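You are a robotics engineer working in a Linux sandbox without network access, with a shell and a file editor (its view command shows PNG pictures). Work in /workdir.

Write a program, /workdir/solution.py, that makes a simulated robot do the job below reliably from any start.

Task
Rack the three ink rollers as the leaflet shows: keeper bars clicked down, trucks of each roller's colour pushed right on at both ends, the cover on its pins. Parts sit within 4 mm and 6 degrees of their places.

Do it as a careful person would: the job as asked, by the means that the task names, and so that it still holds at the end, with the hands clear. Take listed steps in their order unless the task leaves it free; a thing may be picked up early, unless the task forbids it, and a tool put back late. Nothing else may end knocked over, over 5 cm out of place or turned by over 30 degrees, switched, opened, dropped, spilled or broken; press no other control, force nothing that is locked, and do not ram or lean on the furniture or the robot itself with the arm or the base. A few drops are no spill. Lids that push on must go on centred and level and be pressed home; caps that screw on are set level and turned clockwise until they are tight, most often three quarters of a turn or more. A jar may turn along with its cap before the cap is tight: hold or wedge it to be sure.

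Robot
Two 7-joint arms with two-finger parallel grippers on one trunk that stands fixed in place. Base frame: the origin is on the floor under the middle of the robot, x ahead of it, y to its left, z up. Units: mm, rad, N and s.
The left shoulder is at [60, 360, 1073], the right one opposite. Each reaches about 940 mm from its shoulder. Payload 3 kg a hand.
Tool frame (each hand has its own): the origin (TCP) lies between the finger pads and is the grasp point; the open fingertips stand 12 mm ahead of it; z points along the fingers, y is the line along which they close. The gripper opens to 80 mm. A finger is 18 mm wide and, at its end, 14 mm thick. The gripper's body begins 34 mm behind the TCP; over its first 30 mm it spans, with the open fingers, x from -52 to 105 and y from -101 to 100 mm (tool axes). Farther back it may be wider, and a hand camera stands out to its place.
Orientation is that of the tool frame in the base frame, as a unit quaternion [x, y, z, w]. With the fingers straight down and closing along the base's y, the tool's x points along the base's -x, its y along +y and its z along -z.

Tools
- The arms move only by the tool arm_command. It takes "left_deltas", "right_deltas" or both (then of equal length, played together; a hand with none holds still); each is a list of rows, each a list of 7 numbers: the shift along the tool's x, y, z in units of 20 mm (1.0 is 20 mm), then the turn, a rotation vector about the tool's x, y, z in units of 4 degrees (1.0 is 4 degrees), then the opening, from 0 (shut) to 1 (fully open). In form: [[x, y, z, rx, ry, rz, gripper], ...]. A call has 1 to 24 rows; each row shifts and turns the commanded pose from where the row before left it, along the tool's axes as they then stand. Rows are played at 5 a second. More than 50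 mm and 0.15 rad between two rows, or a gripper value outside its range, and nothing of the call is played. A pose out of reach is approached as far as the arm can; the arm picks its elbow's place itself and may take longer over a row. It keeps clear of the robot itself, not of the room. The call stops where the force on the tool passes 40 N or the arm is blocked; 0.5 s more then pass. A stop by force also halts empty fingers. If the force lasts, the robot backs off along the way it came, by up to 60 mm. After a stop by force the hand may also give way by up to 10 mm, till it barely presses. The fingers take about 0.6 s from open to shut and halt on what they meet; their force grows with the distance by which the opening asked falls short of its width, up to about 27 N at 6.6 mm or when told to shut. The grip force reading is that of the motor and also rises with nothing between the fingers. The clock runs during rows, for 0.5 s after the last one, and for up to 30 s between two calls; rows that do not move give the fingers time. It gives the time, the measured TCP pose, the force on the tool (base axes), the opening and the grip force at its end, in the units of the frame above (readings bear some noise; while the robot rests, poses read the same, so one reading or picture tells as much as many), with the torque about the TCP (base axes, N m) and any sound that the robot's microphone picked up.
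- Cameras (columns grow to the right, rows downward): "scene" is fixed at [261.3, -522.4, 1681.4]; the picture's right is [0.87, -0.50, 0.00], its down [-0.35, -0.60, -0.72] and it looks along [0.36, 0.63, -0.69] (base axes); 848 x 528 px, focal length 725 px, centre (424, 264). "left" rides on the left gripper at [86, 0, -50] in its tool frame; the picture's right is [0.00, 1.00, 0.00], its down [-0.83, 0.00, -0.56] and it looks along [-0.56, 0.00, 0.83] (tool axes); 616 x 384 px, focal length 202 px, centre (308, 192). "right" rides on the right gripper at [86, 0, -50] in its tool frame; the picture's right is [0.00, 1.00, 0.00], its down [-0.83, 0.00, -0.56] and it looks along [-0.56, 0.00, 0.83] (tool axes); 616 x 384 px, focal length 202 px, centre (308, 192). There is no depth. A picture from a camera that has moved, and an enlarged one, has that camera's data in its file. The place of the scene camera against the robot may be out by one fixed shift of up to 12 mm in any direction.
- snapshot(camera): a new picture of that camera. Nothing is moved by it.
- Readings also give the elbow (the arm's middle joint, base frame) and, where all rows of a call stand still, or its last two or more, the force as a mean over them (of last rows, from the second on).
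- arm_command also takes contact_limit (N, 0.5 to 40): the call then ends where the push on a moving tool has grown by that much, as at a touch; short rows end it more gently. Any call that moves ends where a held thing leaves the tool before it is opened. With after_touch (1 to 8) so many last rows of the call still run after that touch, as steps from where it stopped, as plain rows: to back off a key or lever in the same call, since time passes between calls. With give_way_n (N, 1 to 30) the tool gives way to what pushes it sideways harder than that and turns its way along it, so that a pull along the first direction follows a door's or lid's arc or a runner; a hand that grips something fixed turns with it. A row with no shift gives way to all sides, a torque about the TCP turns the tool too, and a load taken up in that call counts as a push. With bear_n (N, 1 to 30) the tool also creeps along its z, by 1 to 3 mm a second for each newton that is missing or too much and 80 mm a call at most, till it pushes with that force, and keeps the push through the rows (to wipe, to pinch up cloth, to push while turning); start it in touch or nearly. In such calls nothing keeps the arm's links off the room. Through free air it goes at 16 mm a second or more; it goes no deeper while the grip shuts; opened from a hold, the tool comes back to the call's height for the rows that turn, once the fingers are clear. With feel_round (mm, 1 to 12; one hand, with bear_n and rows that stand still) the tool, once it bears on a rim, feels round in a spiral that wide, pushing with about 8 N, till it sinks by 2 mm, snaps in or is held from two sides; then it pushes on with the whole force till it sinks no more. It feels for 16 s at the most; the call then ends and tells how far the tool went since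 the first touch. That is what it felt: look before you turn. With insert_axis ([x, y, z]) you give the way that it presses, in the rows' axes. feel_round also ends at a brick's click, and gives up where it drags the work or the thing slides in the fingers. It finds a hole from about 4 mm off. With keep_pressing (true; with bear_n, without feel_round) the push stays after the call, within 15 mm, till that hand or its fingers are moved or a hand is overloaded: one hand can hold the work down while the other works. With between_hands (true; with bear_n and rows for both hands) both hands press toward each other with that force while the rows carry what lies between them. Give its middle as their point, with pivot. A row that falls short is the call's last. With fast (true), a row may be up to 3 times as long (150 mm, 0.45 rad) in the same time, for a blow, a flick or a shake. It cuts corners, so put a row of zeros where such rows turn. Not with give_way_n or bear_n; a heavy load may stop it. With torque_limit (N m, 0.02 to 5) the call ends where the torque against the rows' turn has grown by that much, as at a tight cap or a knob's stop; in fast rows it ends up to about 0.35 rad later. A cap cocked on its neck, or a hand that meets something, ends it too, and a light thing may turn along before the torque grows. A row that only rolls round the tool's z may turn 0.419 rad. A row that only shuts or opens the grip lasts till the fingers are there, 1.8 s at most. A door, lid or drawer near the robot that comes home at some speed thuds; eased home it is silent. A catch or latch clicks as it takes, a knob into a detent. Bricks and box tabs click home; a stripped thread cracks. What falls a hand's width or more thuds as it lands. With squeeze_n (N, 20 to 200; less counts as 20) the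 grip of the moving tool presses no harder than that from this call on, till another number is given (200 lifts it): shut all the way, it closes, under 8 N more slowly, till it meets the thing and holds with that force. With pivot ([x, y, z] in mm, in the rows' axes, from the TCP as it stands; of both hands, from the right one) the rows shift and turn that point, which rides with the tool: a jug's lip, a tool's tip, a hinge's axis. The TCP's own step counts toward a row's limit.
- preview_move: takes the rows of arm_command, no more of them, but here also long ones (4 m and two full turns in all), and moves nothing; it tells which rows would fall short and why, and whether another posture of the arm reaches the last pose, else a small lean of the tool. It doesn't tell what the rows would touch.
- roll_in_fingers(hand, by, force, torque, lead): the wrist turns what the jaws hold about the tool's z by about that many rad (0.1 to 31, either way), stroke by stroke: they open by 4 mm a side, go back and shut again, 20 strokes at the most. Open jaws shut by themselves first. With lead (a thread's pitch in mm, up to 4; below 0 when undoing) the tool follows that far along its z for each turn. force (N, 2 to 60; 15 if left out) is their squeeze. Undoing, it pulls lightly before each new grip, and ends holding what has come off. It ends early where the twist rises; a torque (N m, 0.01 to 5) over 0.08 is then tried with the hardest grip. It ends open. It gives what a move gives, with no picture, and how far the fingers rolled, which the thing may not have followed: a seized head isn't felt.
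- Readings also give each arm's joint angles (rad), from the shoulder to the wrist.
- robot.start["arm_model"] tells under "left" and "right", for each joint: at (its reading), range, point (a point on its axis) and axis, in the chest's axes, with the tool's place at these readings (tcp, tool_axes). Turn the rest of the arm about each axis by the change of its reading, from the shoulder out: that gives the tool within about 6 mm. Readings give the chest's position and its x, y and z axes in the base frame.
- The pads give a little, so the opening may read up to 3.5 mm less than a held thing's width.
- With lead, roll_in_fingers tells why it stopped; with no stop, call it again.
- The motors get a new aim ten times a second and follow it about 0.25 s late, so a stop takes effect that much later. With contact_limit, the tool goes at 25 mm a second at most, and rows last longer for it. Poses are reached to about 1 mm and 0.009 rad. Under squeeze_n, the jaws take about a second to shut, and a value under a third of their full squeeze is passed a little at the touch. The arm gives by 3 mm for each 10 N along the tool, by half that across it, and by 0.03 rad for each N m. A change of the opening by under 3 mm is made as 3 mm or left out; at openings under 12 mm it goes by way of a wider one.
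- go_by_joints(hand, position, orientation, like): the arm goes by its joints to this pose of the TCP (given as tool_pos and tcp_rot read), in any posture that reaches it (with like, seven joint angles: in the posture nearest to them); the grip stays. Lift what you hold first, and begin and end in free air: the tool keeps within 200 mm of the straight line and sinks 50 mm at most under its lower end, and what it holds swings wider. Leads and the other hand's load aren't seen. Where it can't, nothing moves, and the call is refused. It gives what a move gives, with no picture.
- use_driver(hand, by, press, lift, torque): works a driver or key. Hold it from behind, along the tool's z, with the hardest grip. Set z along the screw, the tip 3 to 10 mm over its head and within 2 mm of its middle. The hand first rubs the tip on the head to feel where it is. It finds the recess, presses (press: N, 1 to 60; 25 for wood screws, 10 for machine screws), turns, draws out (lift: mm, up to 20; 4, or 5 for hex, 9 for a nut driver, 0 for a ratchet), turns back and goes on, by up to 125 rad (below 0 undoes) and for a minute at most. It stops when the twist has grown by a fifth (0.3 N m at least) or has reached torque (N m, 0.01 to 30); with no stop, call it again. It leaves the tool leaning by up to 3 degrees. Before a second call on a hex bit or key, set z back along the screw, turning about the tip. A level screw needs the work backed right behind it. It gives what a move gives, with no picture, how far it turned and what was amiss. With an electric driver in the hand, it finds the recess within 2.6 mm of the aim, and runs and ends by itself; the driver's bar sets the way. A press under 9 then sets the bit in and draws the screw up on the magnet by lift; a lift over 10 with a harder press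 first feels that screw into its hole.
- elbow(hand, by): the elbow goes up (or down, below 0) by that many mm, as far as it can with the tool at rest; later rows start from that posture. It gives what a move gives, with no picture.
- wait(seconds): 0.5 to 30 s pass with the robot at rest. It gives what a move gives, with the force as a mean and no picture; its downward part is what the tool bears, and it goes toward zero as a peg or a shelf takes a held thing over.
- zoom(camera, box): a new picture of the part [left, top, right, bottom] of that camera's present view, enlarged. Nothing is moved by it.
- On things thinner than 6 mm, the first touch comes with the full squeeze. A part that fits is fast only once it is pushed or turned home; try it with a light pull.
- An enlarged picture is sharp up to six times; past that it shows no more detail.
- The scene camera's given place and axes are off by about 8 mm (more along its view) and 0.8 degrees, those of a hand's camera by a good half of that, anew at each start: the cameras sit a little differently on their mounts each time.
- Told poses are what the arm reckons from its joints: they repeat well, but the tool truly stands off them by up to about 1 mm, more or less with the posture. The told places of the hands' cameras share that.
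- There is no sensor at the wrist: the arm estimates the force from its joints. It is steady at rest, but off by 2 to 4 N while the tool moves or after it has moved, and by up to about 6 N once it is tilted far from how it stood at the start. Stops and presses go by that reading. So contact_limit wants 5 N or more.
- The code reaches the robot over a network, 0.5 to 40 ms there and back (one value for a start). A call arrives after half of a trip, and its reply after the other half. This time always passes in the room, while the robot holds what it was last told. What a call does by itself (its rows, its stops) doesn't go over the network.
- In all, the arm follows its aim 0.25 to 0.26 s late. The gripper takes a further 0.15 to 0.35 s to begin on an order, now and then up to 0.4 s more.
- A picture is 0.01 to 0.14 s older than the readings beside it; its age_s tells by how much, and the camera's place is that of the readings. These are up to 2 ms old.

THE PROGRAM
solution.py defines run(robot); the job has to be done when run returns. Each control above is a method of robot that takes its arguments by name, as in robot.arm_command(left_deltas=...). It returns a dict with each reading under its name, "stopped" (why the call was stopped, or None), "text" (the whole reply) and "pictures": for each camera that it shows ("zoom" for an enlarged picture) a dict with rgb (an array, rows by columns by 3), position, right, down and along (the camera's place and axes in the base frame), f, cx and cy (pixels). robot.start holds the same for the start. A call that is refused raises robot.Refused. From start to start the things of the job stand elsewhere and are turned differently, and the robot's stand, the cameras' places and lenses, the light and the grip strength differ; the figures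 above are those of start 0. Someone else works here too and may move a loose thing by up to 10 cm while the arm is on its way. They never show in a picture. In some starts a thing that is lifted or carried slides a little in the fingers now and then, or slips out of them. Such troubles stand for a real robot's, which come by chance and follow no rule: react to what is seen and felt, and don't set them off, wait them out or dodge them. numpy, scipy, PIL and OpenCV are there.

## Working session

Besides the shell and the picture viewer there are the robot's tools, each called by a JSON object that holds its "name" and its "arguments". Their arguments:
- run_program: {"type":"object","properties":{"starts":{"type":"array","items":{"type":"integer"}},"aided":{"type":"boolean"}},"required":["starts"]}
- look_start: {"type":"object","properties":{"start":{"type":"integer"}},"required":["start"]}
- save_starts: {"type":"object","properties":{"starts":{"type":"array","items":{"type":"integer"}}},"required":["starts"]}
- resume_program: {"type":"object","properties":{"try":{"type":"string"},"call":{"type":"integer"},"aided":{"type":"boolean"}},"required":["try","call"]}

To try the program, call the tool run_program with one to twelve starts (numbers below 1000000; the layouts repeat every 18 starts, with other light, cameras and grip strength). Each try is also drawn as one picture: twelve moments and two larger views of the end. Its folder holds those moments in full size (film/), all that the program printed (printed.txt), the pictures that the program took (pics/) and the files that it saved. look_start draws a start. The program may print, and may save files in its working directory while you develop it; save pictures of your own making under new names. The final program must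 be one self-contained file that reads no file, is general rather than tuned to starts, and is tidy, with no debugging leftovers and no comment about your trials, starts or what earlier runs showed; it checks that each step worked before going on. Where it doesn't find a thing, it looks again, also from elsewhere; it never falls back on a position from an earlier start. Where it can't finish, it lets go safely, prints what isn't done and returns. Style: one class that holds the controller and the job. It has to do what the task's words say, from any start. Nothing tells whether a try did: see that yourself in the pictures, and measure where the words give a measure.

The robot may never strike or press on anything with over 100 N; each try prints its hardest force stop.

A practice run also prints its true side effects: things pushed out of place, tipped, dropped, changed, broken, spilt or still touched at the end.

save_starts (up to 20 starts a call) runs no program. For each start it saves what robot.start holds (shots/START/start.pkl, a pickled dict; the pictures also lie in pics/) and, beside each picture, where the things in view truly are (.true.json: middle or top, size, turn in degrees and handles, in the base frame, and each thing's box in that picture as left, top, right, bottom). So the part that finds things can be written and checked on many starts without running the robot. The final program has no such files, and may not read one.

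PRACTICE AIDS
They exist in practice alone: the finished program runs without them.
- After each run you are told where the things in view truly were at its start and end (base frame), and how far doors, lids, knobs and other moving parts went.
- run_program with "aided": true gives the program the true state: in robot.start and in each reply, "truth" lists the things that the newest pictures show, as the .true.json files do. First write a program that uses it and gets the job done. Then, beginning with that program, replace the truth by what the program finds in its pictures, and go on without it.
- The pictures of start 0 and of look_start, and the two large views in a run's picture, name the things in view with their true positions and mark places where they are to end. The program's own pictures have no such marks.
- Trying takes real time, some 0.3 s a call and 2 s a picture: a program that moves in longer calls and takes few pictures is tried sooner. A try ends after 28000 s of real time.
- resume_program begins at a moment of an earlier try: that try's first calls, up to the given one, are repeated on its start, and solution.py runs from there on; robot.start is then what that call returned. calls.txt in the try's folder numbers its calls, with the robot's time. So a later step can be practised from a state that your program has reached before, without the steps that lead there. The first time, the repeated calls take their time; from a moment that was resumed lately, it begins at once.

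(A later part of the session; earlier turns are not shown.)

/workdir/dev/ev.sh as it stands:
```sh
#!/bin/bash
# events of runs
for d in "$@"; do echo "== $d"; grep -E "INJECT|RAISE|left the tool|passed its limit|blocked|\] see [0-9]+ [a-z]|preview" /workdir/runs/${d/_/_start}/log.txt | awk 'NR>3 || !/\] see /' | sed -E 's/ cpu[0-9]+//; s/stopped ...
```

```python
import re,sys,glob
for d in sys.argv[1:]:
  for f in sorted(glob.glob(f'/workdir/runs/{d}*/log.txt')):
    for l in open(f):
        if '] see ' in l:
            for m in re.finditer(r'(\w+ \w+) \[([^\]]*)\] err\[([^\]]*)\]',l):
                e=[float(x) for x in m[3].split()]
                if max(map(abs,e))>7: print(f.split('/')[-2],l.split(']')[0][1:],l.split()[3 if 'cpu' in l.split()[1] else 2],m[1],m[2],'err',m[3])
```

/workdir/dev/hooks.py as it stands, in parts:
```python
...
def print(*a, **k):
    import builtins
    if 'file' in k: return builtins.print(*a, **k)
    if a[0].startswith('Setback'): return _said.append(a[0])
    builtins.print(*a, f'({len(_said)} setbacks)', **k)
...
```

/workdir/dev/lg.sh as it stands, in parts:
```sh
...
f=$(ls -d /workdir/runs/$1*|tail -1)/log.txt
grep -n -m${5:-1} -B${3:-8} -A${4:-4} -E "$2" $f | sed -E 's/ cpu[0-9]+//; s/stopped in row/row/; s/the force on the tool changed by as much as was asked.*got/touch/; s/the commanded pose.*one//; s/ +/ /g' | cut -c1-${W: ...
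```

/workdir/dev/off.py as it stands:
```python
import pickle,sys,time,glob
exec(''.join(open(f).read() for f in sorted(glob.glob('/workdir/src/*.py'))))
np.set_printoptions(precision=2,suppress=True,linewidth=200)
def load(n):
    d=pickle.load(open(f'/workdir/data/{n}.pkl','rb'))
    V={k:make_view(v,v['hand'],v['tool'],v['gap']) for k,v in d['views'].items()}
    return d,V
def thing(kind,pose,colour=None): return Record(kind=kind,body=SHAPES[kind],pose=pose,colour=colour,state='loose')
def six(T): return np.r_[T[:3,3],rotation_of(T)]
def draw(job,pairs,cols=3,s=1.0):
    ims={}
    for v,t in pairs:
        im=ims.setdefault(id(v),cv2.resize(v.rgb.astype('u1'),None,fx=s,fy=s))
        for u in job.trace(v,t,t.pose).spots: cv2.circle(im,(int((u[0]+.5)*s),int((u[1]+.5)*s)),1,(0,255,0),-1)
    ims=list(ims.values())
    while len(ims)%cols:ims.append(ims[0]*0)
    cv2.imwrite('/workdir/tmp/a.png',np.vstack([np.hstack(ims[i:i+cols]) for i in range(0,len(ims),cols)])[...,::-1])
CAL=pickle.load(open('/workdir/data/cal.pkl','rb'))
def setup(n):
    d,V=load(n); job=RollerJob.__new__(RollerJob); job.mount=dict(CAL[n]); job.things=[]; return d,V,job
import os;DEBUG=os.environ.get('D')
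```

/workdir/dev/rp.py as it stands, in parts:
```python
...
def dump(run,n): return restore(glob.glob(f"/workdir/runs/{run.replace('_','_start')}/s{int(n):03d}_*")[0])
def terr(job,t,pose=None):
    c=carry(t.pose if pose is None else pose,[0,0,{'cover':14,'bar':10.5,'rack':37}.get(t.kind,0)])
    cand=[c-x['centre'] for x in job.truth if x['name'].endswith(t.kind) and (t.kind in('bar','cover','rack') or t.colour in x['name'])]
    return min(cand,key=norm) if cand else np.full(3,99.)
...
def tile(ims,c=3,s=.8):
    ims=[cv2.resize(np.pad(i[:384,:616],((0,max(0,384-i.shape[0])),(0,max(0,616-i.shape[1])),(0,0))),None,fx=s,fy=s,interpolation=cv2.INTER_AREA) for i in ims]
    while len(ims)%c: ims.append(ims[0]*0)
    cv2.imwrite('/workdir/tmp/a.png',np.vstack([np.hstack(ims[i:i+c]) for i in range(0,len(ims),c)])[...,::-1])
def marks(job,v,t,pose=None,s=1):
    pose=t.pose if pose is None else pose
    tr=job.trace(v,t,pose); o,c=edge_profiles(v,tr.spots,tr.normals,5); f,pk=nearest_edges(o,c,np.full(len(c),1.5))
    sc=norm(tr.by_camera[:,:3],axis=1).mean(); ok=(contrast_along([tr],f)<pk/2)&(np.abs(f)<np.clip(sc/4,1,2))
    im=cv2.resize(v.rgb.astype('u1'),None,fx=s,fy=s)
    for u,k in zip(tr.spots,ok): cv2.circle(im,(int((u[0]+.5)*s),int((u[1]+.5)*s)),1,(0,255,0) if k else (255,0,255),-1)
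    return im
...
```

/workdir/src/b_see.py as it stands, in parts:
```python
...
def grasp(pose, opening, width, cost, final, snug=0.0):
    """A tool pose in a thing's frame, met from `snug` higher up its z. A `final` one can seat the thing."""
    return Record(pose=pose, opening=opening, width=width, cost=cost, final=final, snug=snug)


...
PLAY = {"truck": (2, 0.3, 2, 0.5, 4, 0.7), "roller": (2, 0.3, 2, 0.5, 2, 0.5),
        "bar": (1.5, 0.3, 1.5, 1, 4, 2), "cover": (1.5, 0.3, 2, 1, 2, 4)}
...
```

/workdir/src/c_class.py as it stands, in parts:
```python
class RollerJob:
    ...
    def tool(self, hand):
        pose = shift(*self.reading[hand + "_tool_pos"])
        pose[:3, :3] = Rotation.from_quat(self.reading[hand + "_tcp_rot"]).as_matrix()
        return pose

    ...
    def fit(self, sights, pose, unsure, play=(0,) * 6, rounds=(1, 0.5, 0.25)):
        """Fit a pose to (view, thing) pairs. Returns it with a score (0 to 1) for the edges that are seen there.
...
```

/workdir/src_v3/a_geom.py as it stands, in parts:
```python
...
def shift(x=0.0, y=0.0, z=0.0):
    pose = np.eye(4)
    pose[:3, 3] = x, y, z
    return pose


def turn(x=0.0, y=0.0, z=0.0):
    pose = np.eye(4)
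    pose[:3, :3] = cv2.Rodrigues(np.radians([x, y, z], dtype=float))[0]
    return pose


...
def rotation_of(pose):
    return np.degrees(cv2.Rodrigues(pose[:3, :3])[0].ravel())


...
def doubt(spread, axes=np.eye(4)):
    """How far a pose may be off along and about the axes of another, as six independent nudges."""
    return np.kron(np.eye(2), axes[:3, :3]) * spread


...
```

{"name": "run_program", "arguments": {"starts": [198,199,200,201,202,203,204,205,206], "aided": true}}

```text
start 198: the program ran to its end; ended at 939 s after 579 calls; force stops 1, the hardest at 40 N; side effects: none; picture: runs/036_start198/film.png
truly, at the start (base frame, mm): black ink roller middle [697.0, 484.0, 773.0], turned 0.0 degrees; black roller truck middle [771.0, -15.0, 766.0], turned -90.0 degrees; black roller truck middle [824.0, -65.0, 766.0], turned -90.0 degrees; red ink roller middle [697.0, 424.0, 773.0], turned 0.0 degrees; red roller truck middle [771.0, -65.0, 766.0], turned -90.0 degrees; red roller truck middle [824.0, -115.0, 766.0], turned -90.0 degrees; blue ink roller middle [697.0, 544.0, 773.0], turned 0.0 degrees; blue roller truck middle [771.0, -115.0, 766.0], turned -90.0 degrees; blue roller truck middle [833.0, 62.0, 766.0], turned 25.0 degrees; dust cover middle [642.0, -70.0, 774.0], turned -90.0 degrees; keeper bar middle [782.0, 210.0, 762.0], turned 0.0 degrees; keeper bar middle [821.0, 246.0, 759.0], turned 71.0 degrees; roller rack middle [652.0, 210.0, 789.0], turned -90.0 degrees
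truly, at the end (base frame, mm): black ink roller middle [598.0, 211.0, 808.0], turned -90.0 degrees; black roller truck middle [598.0, 307.0, 807.0], turned -90.0 degrees; black roller truck middle [599.0, 112.0, 807.0], turned -90.0 degrees; red ink roller middle [655.0, 211.0, 808.0], turned -90.0 degrees; red roller truck middle [654.0, 308.0, 807.0], turned -90.0 degrees; red roller truck middle [655.0, 113.0, 807.0], turned -90.0 degrees; blue ink roller middle [710.0, 209.0, 808.0], turned -90.0 degrees; blue roller truck middle [711.0, 113.0, 807.0], turned -90.0 degrees; blue roller truck middle [710.0, 308.0, 807.0], turned 90.0 degrees; dust cover middle [654.0, 210.0, 844.0], turned -90.0 degrees; keeper bar middle [654.0, 294.0, 829.0], turned 90.0 degrees; keeper bar middle [655.0, 127.0, 829.0], turned -90.0 degrees; roller rack middle [654.0, 210.0, 789.0], turned -90.0 degrees
The rollers are racked and covered. (5 setbacks)
time 939 cpu 77 (5 setbacks)

start 199: the program ran to its end; ended at 686 s after 466 calls; force stops 0; side effects: none; picture: runs/036_start199/film.png
truly, at the start (base frame, mm): black ink roller middle [647.0, 484.0, 773.0], turned 0.0 degrees; black roller truck middle [726.0, 33.0, 766.0], turned 26.0 degrees; black roller truck middle [774.0, -65.0, 766.0], turned -90.0 degrees; red ink roller middle [647.0, 424.0, 773.0], turned 0.0 degrees; red roller truck middle [721.0, -65.0, 766.0], turned -90.0 degrees; red roller truck middle [774.0, -115.0, 766.0], turned -90.0 degrees; blue ink roller middle [647.0, 544.0, 773.0], turned 0.0 degrees; blue roller truck middle [721.0, -115.0, 766.0], turned -90.0 degrees; blue roller truck middle [775.0, 30.0, 766.0], turned 31.0 degrees; dust cover middle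 [592.0, -70.0, 774.0], turned -90.0 degrees; keeper bar middle [732.0, 210.0, 762.0], turned 0.0 degrees; keeper bar middle [777.0, 210.0, 762.0], turned 0.0 degrees; roller rack middle [602.0, 210.0, 789.0], turned -90.0 degrees; roller board middle [647.0, 210.0, 757.0], turned -90.0 degrees; roller leaflet middle [927.0, 210.0, 873.0], turned -90.0 degrees
truly, at the end (base frame, mm): black ink roller middle [546.0, 209.0, 808.0], turned -90.0 degrees; black roller truck middle [546.0, 112.0, 807.0], turned 90.0 degrees; black roller truck middle [546.0, 308.0, 807.0], turned 90.0 degrees; red ink roller middle [602.0, 209.0, 808.0], turned -90.0 degrees; red roller truck middle [602.0, 307.0, 807.0], turned -90.0 degrees; red roller truck middle [602.0, 112.0, 807.0], turned -90.0 degrees; blue ink roller middle [658.0, 210.0, 808.0], turned -90.0 degrees; blue roller truck middle [658.0, 112.0, 807.0], turned -90.0 degrees; blue roller truck middle [658.0, 307.0, 807.0], turned -90.0 degrees; dust cover middle [603.0, 209.0, 844.0], turned -90.0 degrees; keeper bar middle [602.0, 293.0, 829.0], turned 90.0 degrees; keeper bar middle [602.0, 126.0, 829.0], turned -90.0 degrees; roller rack middle [602.0, 210.0, 789.0], turned -90.0 degrees
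The rollers are racked and covered. (0 setbacks)
time 686 cpu 37 (0 setbacks)

start 200: the program ran to its end; ended at 658 s after 453 calls; force stops 1, the hardest at 40 N; side effects: none; picture: runs/036_start200/film.png
truly, at the start (base frame, mm): black ink roller middle [697.0, 484.0, 773.0], turned 0.0 degrees; black roller truck middle [771.0, -15.0, 766.0], turned -90.0 degrees; black roller truck middle [824.0, -65.0, 766.0], turned -90.0 degrees; red ink roller middle [697.0, 424.0, 773.0], turned 0.0 degrees; red roller truck middle [771.0, -65.0, 766.0], turned -90.0 degrees; red roller truck middle [824.0, -115.0, 766.0], turned -90.0 degrees; blue ink roller middle [697.0, 544.0, 773.0], turned 0.0 degrees; blue roller truck middle [771.0, -115.0, 766.0], turned -90.0 degrees; blue roller truck middle [799.0, 87.0, 766.0], turned 175.0 degrees; dust cover middle [642.0, -70.0, 774.0], turned -90.0 degrees; keeper bar middle [782.0, 210.0, 762.0], turned 0.0 degrees; keeper bar middle [827.0, 210.0, 762.0], turned 0.0 degrees
truly, at the end (base frame, mm): black ink roller middle [596.0, 211.0, 808.0], turned -90.0 degrees; black roller truck middle [596.0, 308.0, 807.0], turned -90.0 degrees; black roller truck middle [597.0, 112.0, 807.0], turned -90.0 degrees; red ink roller middle [652.0, 211.0, 808.0], turned -90.0 degrees; red roller truck middle [653.0, 307.0, 807.0], turned -90.0 degrees; red roller truck middle [652.0, 112.0, 807.0], turned -90.0 degrees; blue ink roller middle [708.0, 211.0, 808.0], turned -90.0 degrees; blue roller truck middle [708.0, 112.0, 807.0], turned -90.0 degrees; blue roller truck middle [709.0, 307.0, 807.0], turned 90.0 degrees; dust cover middle [651.0, 211.0, 844.0], turned -90.0 degrees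; keeper bar middle [652.0, 293.0, 829.0], turned -90.0 degrees; keeper bar middle [652.0, 126.0, 829.0], turned -90.0 degrees; roller rack middle [652.0, 210.0, 789.0], turned -90.0 degrees
The rollers are racked and covered. (1 setbacks)
time 658 cpu 48 (1 setbacks)

start 201: the program ran to its end; ended at 996 s after 631 calls; force stops 0; side effects: none; picture: runs/036_start201/film.png
truly, at the start (base frame, mm): black ink roller middle [647.0, 434.0, 773.0], turned 0.0 degrees; black roller truck middle [685.0, 54.0, 766.0], turned -167.0 degrees; black roller truck middle [776.0, -115.0, 766.0], turned -90.0 degrees; red ink roller middle [647.0, 374.0, 773.0], turned 0.0 degrees; red roller truck middle [721.0, -115.0, 766.0], turned -90.0 degrees; red roller truck middle [776.0, -165.0, 766.0], turned -90.0 degrees; blue ink roller middle [647.0, 494.0, 773.0], turned 0.0 degrees; blue roller truck middle [723.0, -165.0, 766.0], turned -90.0 degrees; blue roller truck middle [773.0, 17.0, 766.0], turned 88.0 degrees; dust cover middle [592.0, -120.0, 774.0], turned -90.0 degrees; keeper bar middle [738.0, 194.0, 759.0], turned 177.0 degrees; keeper bar middle [777.0, 160.0, 762.0], turned 0.0 degrees; roller rack middle [602.0, 160.0, 789.0], turned -90.0 degrees; roller board middle [647.0, 160.0, 757.0], turned -90.0 degrees
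truly, at the end (base frame, mm): black ink roller middle [546.0, 161.0, 808.0], turned -90.0 degrees; black roller truck middle [546.0, 257.0, 807.0], turned -90.0 degrees; black roller truck middle [547.0, 62.0, 807.0], turned -90.0 degrees; red ink roller middle [602.0, 161.0, 808.0], turned -90.0 degrees; red roller truck middle [603.0, 257.0, 807.0], turned -90.0 degrees; red roller truck middle [602.0, 62.0, 807.0], turned -90.0 degrees; blue ink roller middle [658.0, 159.0, 808.0], turned -90.0 degrees; blue roller truck middle [657.0, 258.0, 807.0], turned 90.0 degrees; blue roller truck middle [659.0, 63.0, 807.0], turned 90.0 degrees; dust cover middle [601.0, 160.0, 844.0], turned -90.0 degrees; keeper bar middle [602.0, 76.0, 829.0], turned -90.0 degrees; keeper bar middle [602.0, 243.0, 829.0], turned -90.0 degrees; roller rack middle [602.0, 160.0, 789.0], turned -90.0 degrees
The rollers are racked and covered. (2 setbacks)
time 996 cpu 84 (2 setbacks)

start 202: the program ran to its end; ended at 783 s after 516 calls; force stops 1, the hardest at 40 N; side effects: none; picture: runs/036_start202/film.png
truly, at the start (base frame, mm): black ink roller middle [647.0, 484.0, 773.0], turned 0.0 degrees; black roller truck middle [692.0, 61.0, 766.0], turned 58.0 degrees; black roller truck middle [774.0, -65.0, 766.0], turned -90.0 degrees; red ink roller middle [647.0, 424.0, 773.0], turned 0.0 degrees; red roller truck middle [721.0, -65.0, 766.0], turned -90.0 degrees; red roller truck middle [774.0, -115.0, 766.0], turned -90.0 degrees; blue ink roller middle [647.0, 544.0, 773.0], turned 0.0 degrees; blue roller truck middle [721.0, -115.0, 766.0], turned -90.0 degrees; blue roller truck middle [761.0, 86.0, 766.0], turned 162.0 degrees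; dust cover middle [592.0, -70.0, 774.0], turned -90.0 degrees; keeper bar middle [732.0, 210.0, 762.0], turned 0.0 degrees; keeper bar middle [790.0, 265.0, 759.0], turned 71.0 degrees; roller rack middle [602.0, 210.0, 789.0], turned -90.0 degrees
truly, at the end (base frame, mm): black ink roller middle [546.0, 211.0, 808.0], turned -90.0 degrees; black roller truck middle [546.0, 307.0, 807.0], turned -90.0 degrees; black roller truck middle [546.0, 112.0, 807.0], turned -90.0 degrees; red ink roller middle [602.0, 211.0, 808.0], turned -90.0 degrees; red roller truck middle [602.0, 307.0, 807.0], turned -90.0 degrees; red roller truck middle [602.0, 112.0, 807.0], turned -90.0 degrees; blue ink roller middle [659.0, 210.0, 808.0], turned -90.0 degrees; blue roller truck middle [659.0, 307.0, 807.0], turned -90.0 degrees; blue roller truck middle [658.0, 112.0, 807.0], turned 90.0 degrees; dust cover middle [602.0, 210.0, 844.0], turned -90.0 degrees; keeper bar middle [602.0, 293.0, 829.0], turned 90.0 degrees; keeper bar middle [602.0, 126.0, 829.0], turned -90.0 degrees; roller rack middle [602.0, 210.0, 789.0], turned -90.0 degrees
The rollers are racked and covered. (0 setbacks)
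time 783 cpu 42 (0 setbacks)

start 203: the program ran to its end; ended at 832 s after 515 calls; force stops 0; side effects: none; picture: runs/036_start203/film.png
truly, at the start (base frame, mm): black ink roller middle [647.0, 434.0, 773.0], turned 0.0 degrees; black roller truck middle [701.0, 37.0, 766.0], turned 163.0 degrees; black roller truck middle [774.0, -115.0, 766.0], turned -90.0 degrees; red ink roller middle [647.0, 374.0, 773.0], turned 0.0 degrees; red roller truck middle [721.0, -115.0, 766.0], turned -90.0 degrees; red roller truck middle [774.0, -165.0, 766.0], turned -90.0 degrees; blue ink roller middle [647.0, 494.0, 773.0], turned 0.0 degrees; blue roller truck middle [721.0, -165.0, 766.0], turned -90.0 degrees; blue roller truck middle [766.0, -9.0, 766.0], turned -64.0 degrees; dust cover middle [592.0, -120.0, 774.0], turned -90.0 degrees; keeper bar middle [732.0, 160.0, 762.0], turned 0.0 degrees; keeper bar middle [777.0, 160.0, 762.0], turned 0.0 degrees; roller rack middle [602.0, 160.0, 789.0], turned -90.0 degrees; roller board middle [647.0, 160.0, 757.0], turned -90.0 degrees; roller leaflet middle [922.0, 183.0, 873.0], turned -89.0 degrees
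truly, at the end (base frame, mm): black ink roller middle [546.0, 161.0, 808.0], turned -90.0 degrees; black roller truck middle [546.0, 258.0, 807.0], turned -90.0 degrees; black roller truck middle [546.0, 62.0, 807.0], turned -90.0 degrees; red ink roller middle [602.0, 161.0, 808.0], turned -90.0 degrees; red roller truck middle [603.0, 257.0, 807.0], turned -90.0 degrees; red roller truck middle [602.0, 62.0, 807.0], turned -90.0 degrees; blue ink roller middle [658.0, 160.0, 808.0], turned -90.0 degrees; blue roller truck middle [658.0, 62.0, 807.0], turned -90.0 degrees; blue roller truck middle [658.0, 257.0, 807.0], turned -90.0 degrees; dust cover middle [602.0, 160.0, 844.0], turned -90.0 degrees; keeper bar middle [602.0, 243.0, 829.0], turned 90.0 degrees; keeper bar middle [602.0, 76.0, 829.0], turned -90.0 degrees; roller rack middle [602.0, 160.0, 789.0], turned -90.0 degrees
The rollers are racked and covered. (7 setbacks)
time 832 cpu 114 (7 setbacks)

start 204: the program ran to its end; ended at 729 s after 503 calls; force stops 0; side effects: none; picture: runs/036_start204/film.png
truly, at the start (base frame, mm): black ink roller middle [647.0, 434.0, 773.0], turned 0.0 degrees; black roller truck middle [753.0, -3.0, 766.0], turned 174.0 degrees; black roller truck middle [775.0, -128.0, 767.0], turned -149.0 degrees; red ink roller middle [647.0, 374.0, 773.0], turned 0.0 degrees; red roller truck middle [722.0, -101.0, 766.0], turned 20.0 degrees; red roller truck middle [776.0, -165.0, 766.0], turned -90.0 degrees; blue ink roller middle [647.0, 494.0, 773.0], turned 0.0 degrees; blue roller truck middle [723.0, -165.0, 766.0], turned -90.0 degrees; blue roller truck middle [787.0, -12.0, 766.0], turned 30.0 degrees; dust cover middle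 [592.0, -120.0, 774.0], turned -90.0 degrees; keeper bar middle [732.0, 160.0, 762.0], turned 0.0 degrees; keeper bar middle [777.0, 160.0, 762.0], turned 0.0 degrees; roller rack middle [602.0, 160.0, 789.0], turned -90.0 degrees; roller board middle [647.0, 160.0, 757.0], turned -90.0 degrees; roller leaflet middle [926.0, 83.0, 873.0], turned -91.0 degrees
truly, at the end (base frame, mm): black ink roller middle [546.0, 161.0, 808.0], turned -90.0 degrees; black roller truck middle [546.0, 257.0, 807.0], turned 90.0 degrees; black roller truck middle [546.0, 62.0, 807.0], turned -90.0 degrees; red ink roller middle [602.0, 161.0, 808.0], turned -90.0 degrees; red roller truck middle [602.0, 257.0, 807.0], turned -90.0 degrees; red roller truck middle [602.0, 62.0, 807.0], turned 90.0 degrees; blue ink roller middle [658.0, 161.0, 808.0], turned -90.0 degrees; blue roller truck middle [657.0, 62.0, 807.0], turned -90.0 degrees; blue roller truck middle [658.0, 257.0, 807.0], turned 90.0 degrees; dust cover middle [601.0, 159.0, 844.0], turned -90.0 degrees; keeper bar middle [602.0, 76.0, 829.0], turned 90.0 degrees; keeper bar middle [602.0, 243.0, 829.0], turned -90.0 degrees; roller rack middle [602.0, 160.0, 789.0], turned -90.0 degrees
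The rollers are racked and covered. (1 setbacks)
time 729 cpu 42 (1 setbacks)

start 205: the program ran to its end; ended at 986 s after 600 calls; force stops 0; side effects: none; picture: runs/036_start205/film.png
truly, at the start (base frame, mm): black ink roller middle [697.0, 484.0, 773.0], turned 0.0 degrees; black roller truck middle [799.0, 4.0, 767.0], turned 124.0 degrees; black roller truck middle [825.0, -65.0, 766.0], turned -90.0 degrees; red ink roller middle [697.0, 424.0, 773.0], turned 0.0 degrees; red roller truck middle [747.0, -62.0, 766.0], turned -171.0 degrees; red roller truck middle [825.0, -115.0, 766.0], turned -90.0 degrees; blue ink roller middle [697.0, 544.0, 773.0], turned 0.0 degrees; blue roller truck middle [772.0, -115.0, 766.0], turned -90.0 degrees; blue roller truck middle [834.0, 66.0, 766.0], turned 97.0 degrees; dust cover middle [642.0, -70.0, 774.0], turned -90.0 degrees; keeper bar middle [782.0, 210.0, 762.0], turned 0.0 degrees; keeper bar middle [830.0, 292.0, 759.0], turned 89.0 degrees; roller rack middle [652.0, 210.0, 789.0], turned -90.0 degrees; roller board middle [697.0, 210.0, 757.0], turned -90.0 degrees; roller leaflet middle [978.0, 191.0, 873.0], turned -90.0 degrees
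truly, at the end (base frame, mm): black ink roller middle [597.0, 211.0, 808.0], turned -90.0 degrees; black roller truck middle [598.0, 112.0, 807.0], turned -89.0 degrees; black roller truck middle [597.0, 308.0, 807.0], turned -90.0 degrees; red ink roller middle [654.0, 209.0, 808.0], turned -90.0 degrees; red roller truck middle [653.0, 308.0, 807.0], turned 90.0 degrees; red roller truck middle [654.0, 113.0, 807.0], turned -90.0 degrees; blue ink roller middle [709.0, 212.0, 808.0], turned -90.0 degrees; blue roller truck middle [709.0, 308.0, 807.0], turned 90.0 degrees; blue roller truck middle [709.0, 113.0, 807.0], turned 90.0 degrees; dust cover middle [653.0, 210.0, 844.0], turned -90.0 degrees; keeper bar middle [653.0, 294.0, 829.0], turned 90.0 degrees; keeper bar middle [654.0, 127.0, 829.0], turned -90.0 degrees; roller rack middle [654.0, 210.0, 789.0], turned -90.0 degrees
The rollers are racked and covered. (6 setbacks)
time 986 cpu 71 (6 setbacks)

start 206: the program ran to its end; ended at 1041 s after 628 calls; force stops 0; side effects: none; picture: runs/036_start206/film.png
truly, at the start (base frame, mm): black ink roller middle [647.0, 434.0, 773.0], turned 0.0 degrees; black roller truck middle [705.0, 6.0, 766.0], turned 114.0 degrees; black roller truck middle [774.0, -115.0, 766.0], turned -90.0 degrees; red ink roller middle [647.0, 374.0, 773.0], turned 0.0 degrees; red roller truck middle [721.0, -115.0, 766.0], turned -90.0 degrees; red roller truck middle [774.0, -165.0, 766.0], turned -90.0 degrees; blue ink roller middle [647.0, 494.0, 773.0], turned 0.0 degrees; blue roller truck middle [721.0, -165.0, 766.0], turned -90.0 degrees; blue roller truck middle [758.0, 20.0, 766.0], turned 73.0 degrees; dust cover middle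 [592.0, -120.0, 774.0], turned -90.0 degrees; keeper bar middle [732.0, 160.0, 762.0], turned 0.0 degrees; keeper bar middle [777.0, 160.0, 762.0], turned 0.0 degrees; roller rack middle [602.0, 160.0, 789.0], turned -90.0 degrees; roller board middle [647.0, 160.0, 757.0], turned -90.0 degrees
truly, at the end (base frame, mm): black ink roller middle [547.0, 159.0, 808.0], turned -90.0 degrees; black roller truck middle [547.0, 62.0, 807.0], turned 90.0 degrees; black roller truck middle [547.0, 257.0, 807.0], turned 90.0 degrees; red ink roller middle [602.0, 161.0, 808.0], turned -90.0 degrees; red roller truck middle [602.0, 257.0, 807.0], turned -90.0 degrees; red roller truck middle [603.0, 62.0, 807.0], turned -90.0 degrees; blue ink roller middle [658.0, 160.0, 808.0], turned -90.0 degrees; blue roller truck middle [658.0, 257.0, 807.0], turned 90.0 degrees; blue roller truck middle [658.0, 62.0, 807.0], turned -90.0 degrees; dust cover middle [602.0, 159.0, 844.0], turned -90.0 degrees; keeper bar middle [602.0, 243.0, 829.0], turned 90.0 degrees; keeper bar middle [602.0, 76.0, 829.0], turned -90.0 degrees; roller rack middle [602.0, 160.0, 789.0], turned -90.0 degrees
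The rollers are racked and covered. (4 setbacks)
time 1041 cpu 89 (4 setbacks)
```

```bash
cd /workdir && W=150 dev/ev.sh 036_{198..206}; python3 dev/ghost.py 036 | sed -E 's/ +/ /g'
```

```text
== 036_198
[353s] ! row 1 (left hand): the force on the tool passed its limit at 40 N
[454s] ! row 10 (left hand): the held thing left the tool; the commanded pose is now the measured one None
[460s] see 37 blue truck [126 -52 5] err[0 -0 -0];
[513s] R pinch the fingers didn't get hold of the truck
[518s] R advance the truck isn't where it was
[525s] see 41 blue truck [-170 -72 -6] err[-0 -0 0];
[549s] ! row 11 (right hand): the held thing left the tool; the commanded pose is now the measured one None
[560s] see 43 blue truck [-158. -50 -6. ] err[0 -0 0];
[632s] see 46 blue truck [-215 -128. 0] err[-0 -0 -0];
[890s] ! row 7 (left hand): the held thing left the tool; the commanded pose is now the measured one None
[897s] see 73 black cover [-6 -225 6] err[-0 -0 -0];
== 036_199
== 036_200
[180s] R advance the bar isn't where it was
[189s] see 17 brass bar [144 92 -0. ] err[0 -0 0];
[436s] ! row 1 (right hand): the force on the tool passed its limit at 40 N
== 036_201
[424s] see 31 black truck [-207 -137 2] err[-0 -0 -0. ];
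[592s] ! row 11 (left hand): the held thing left the tool; the commanded pose is now the measured one None
[598s] see 43 blue truck [-132. 8 -5] err[1 -0 0];
[613s] ! row 13 (left hand): the held thing left the tool; the commanded pose is now the measured one thud
[624s] see 45 blue truck [-92 176 6] err[0 -0 0];
[702s] see 48 blue truck [-216. -130 1] err[-0 -0 0];
== 036_202
[128s] ! row 1 (left hand): the force on the tool passed its limit at 40 N
== 036_203
[75s] ! row 5 (left hand): the held thing left the tool; the commanded pose is now the measured one None
[80s] see 5 black roller [34 251 19] err[1 -0 -3];
[80s] R choose there is no clear way to take the roller
[89s] see 6 black roller [34 251 20] err[0 -0 -3];
[108s] ! row 4 (left hand): the held thing left the tool; the commanded pose is now the measured one None
[112s] see 8 black roller [39 242 19] err[1 -0 -0];
[141s] R choose there is no clear way to take the roller
[146s] see 9 black roller [40 248 19] err[1 -0 -0];
[177s] R choose there is no clear way to take the roller
[182s] see 10 black roller [39 251 19] err[1 -0 -0];
[211s] R choose there is no clear way to take the roller
[216s] see 11 black roller [39 256 19] err[0 -0 -0];
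[774s] ! row 5 (left hand): the held thing left the tool; the commanded pose is now the measured one None
[784s] see 69 black cover [-11 -254 6] err[1 -0 0];
== 036_204
[225s] ! row 5 (left hand): the held thing left the tool; the commanded pose is now the measured one None
[234s] see 18 brass bar [130 0. -0] err[-0 -0 0];
[551s] see 49 red truck [-209 -135 1] err[-0 -1 -0];
== 036_205
[264s] see 21 brass bar [-182 367. -12] err[0 0 -0];
[264s] R advance the bar isn't where it was
[564s] see 43 black truck [146 -201 13] err[-0 2 -0];
[576s] ! row 16 (right hand): the held thing left the tool; the commanded pose is now the measured one None
[588s] see 44 black truck [-188 -211 0] err[-0 0 -0];
[608s] ! row 4 (right hand): the held thing left the tool; the commanded pose is now the measured one None
[618s] see 46 black truck [-170 -221 -6] err[0 0 -0];
[665s] see 49 black truck [-217 -133. 1] err[-0. 0 0];
[905s] R measure_held the cover can't be made out in the fingers
[918s] R put_down something lies where the cover was to be put down
[929s] R put_down something lies where the cover was to be put down
[945s] see 73 black cover [-214. -308 -12] err[0 1. 0];
== 036_206
[238s] ! row 4 (left hand): the held thing left the tool; the commanded pose is now the measured one None
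[242s] see 21 brass bar [166 -5 -0] err[-0 0 -0];
[385s] see 32 blue truck [120 -323 13] err[0 0 -0];
[618s] ! row 11 (right hand): the held thing left the tool; the commanded pose is now the measured one None
[634s] see 52 red truck [16. -106 13] err[-0 -2 6];
[661s] R choose there is no clear way to take the truck
[667s] see 53 red truck [-9 -103 7. ] err[-0. 0 -0];
[716s] R choose there is no clear way to take the truck
[723s] see 54 red truck [-91 -105 7. ] err[0 0 -0];
[818s] see 57 red truck [-216. -133 1] err[0 -0 -0];
[907s] see 63 blue truck [-211 -137 2. ] err[0. -0 -0. ];
```

```bash
cd /workdir && awk -F'[][s]' '$2>=885 && $2<=990' runs/036_start205/log.txt | sed -E 's/ cpu[0-9]+//; s/stopped in row/row/; s/the force on the tool changed by as much as was asked.*got/touch/; s/the commanded pose.*one//; s/ +/ /g' | cut -c1-170; ls runs/036_start205 | tail -4;  ls runs/036_start205/pics | tail -22 | tr '\n' ' '; grep zoom runs/036_start205/calls.txt | tail -9
```

```text
[887s] offset 70 0.81 [ 0.3 0.5 -0.8 -0.5 0. -0.3] err[0.2 0.9 0.5]
[888s] plan black cover left final cost 1.5 g0 [642. -69.4 780.1] yaw -90 tilt 0 [653.4 210.7 850.4] yaw -90 tilt 0
[892s] see 71
[892s] plan black cover left final cost 0.2 g0 [645.4 -69.2 780.2] yaw -90 tilt 0 [653.4 210.7 850.4] yaw -90 tilt 0
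[900s] pinched 26.8
[905s] RAISE measure_held the cover can't be made out in the fingers
[915s] ! row 13 (left hand): touch None
[918s] RAISE put_down something lies where the cover was to be put down
[926s] ! row 13 (left hand): touch None
[929s] RAISE put_down something lies where the cover was to be put down
[930s] ! row 17 (left hand): touch None
[938s] lose black cover [440.7 -99.5 756.5]
[945s] joints right [-0.8 -0.7 1.3 2.4 0.7 1.1 0. ]
[945s] see 73 black cover [-214. -308.6 -12.6] err[0.8 1. 0.2];
[945s] plan black cover left final cost 3.6 g0 [440.8 -99. 760.2] yaw -90 tilt 0 [653.4 210.7 850.4] yaw -90 tilt 0
[955s] see 74
[955s] plan black cover left final cost 0.3 g0 [441. -99.5 760. ] yaw -90 tilt 0 [653.4 210.7 850.4] yaw -90 tilt 0
[962s] pinched 26.8
[968s] held 75 0.56 [ 1.6 -0. 2.7 -0.5 -0.4 3.8] err[0.3 0.6 0.7]
[968s] rack 76 0.75 moved 0.5 err[-0.8 1.1 1. ]
[978s] drive the cover True [ 0.5 -0.3 -0.2] [-0.6, 0.1, 10.1]
[982s] offset 77 0.59 [ 0.8 -0.7 -0.4 -0.2 0.2 -0. ] err[1. 0.6 0.1]
s075_held.pkl
s076_rack.pkl
s077_seat.pkl
solution.py
584_zoom.json 584_zoom.png 589_zoom.json 589_zoom.png 592_zoom.json 592_zoom.png 601_zoom.json 601_zoom.png 604_zoom.json 604_zoom.png 613_zoom.json 613_zoom.png 627_zoom.json 627_zoom.png 630_zoom.json 630_zoom.png 639_zoom.json 639_zoom.png 640_zoom.json 640_zoom.png 650_zoom.json 650_zoom.png 542 876.4 s zoom
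550 886.6 s zoom
553 891.5 s zoom
562 905.4 s zoom
575 945.0 s zoom
578 954.6 s zoom
587 968.2 s zoom
588 968.3 s zoom
598 982.0 s zoom
```

```bash
cd /workdir && export OMP_NUM_THREADS=1 && ls runs/036_start205/s07*; python3 - <<'E'
exec(open('/workdir/dev/rp.py').read())
ims=[]
for n in (72,75):
    job,v=dump('036_205',n); p=job.held; tool=v.tool; meant=inv(p.grasp.pose)
    ims.append(marks(job,v,p,tool@meant)); print(n,terr(job,p,tool@meant),[x for x in job.truth if 'cover' in x['name']][0].get('turn'))
    for x,z,t in ((0,0,0),(0,4,0),(4,0,0),(-4,0,0),(0,0,8),(0,0,-8),(0,8,0)):
        pose,sc=job.fit([(v,p)],tool@shift(x,0,z)@turn(y=t)@meant,doubt(PLAY['cover'],tool)); d=inv(tool)@pose@p.grasp.pose
        print((x,z,t),round(sc,2),d[:3,3].round(1),rotation_of(d).round(1),terr(job,p,pose).round(1))
    ims.append(v.rgb.astype('u1'))
tile(ims,2,1.1)
E
```

```text
runs/036_start205/s070_seat.pkl
runs/036_start205/s071_see.pkl
runs/036_start205/s072_fail.pkl
runs/036_start205/s073_see.pkl
runs/036_start205/s074_see.pkl
runs/036_start205/s075_held.pkl
runs/036_start205/s076_rack.pkl
runs/036_start205/s077_seat.pkl
72 [ 0.58  0.03 17.  ] None
(0, 0, 0) 0.1 [-0.2  0.1  6.3] [ 0.4  1.7 -2.3] [ 0.6  0.  10.7]
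(0, 4, 0) 0.21 [-2.3 -0.   5.9] [ 0.3  2.2 -0.2] [ 0.5 -2.1 11. ]
(4, 0, 0) 0.13 [3.1 0.2 3. ] [ 0.1  2.7 -3.9] [ 0.7  3.4 14. ]
(-4, 0, 0) 0.15 [-6.5 -0.3  8.1] [-0.9  1.8 -2.4] [ 0.4 -6.2  8.9]
(0, 0, 8) 0.19 [2.  0.1 4.2] [ 0.3  7.7 -2.8] [ 0.7  2.8 12.9]
(0, 0, -8) 0.21 [ 1.2 -0.1  1.6] [-0.4 -5.2 -0.1] [ 0.5  0.7 15.4]
(0, 8, 0) 0.16 [-1.6  0.   7.6] [ 0.1  1.  -0.1] [ 0.6 -1.4  9.4]
75 [ 0.3  -0.92  3.4 ] None
(0, 0, 0) 0.56 [ 1.6 -0.   2.7] [-0.5 -0.4  3.8] [0.3 0.6 0.7]
(0, 4, 0) 0.33 [1.3 0.4 4. ] [ 0.5 -1.6  2.3] [ 0.7  0.3 -0.6]
(4, 0, 0) 0.6 [1.5 0.  2.7] [-0.5 -0.4  3.8] [0.4 0.6 0.7]
(-4, 0, 0) 0.26 [-0.1 -0.3  2.8] [-0.6 -0.3  3.7] [ 0.1 -1.1  0.6]
(0, 0, 8) 0.16 [0.6 0.3 3.9] [0.6 5.5 3.2] [ 0.5  0.2 -0.5]
(0, 0, -8) 0.23 [-0.1 -0.   2.8] [-0.3 -4.7 -0.9] [ 0.3 -1.5  0.7]
(0, 8, 0) 0.31 [ 0.4 -0.5  4.3] [-0.2 -1.4  1.8] [-0.2 -0.7 -0.9]
```

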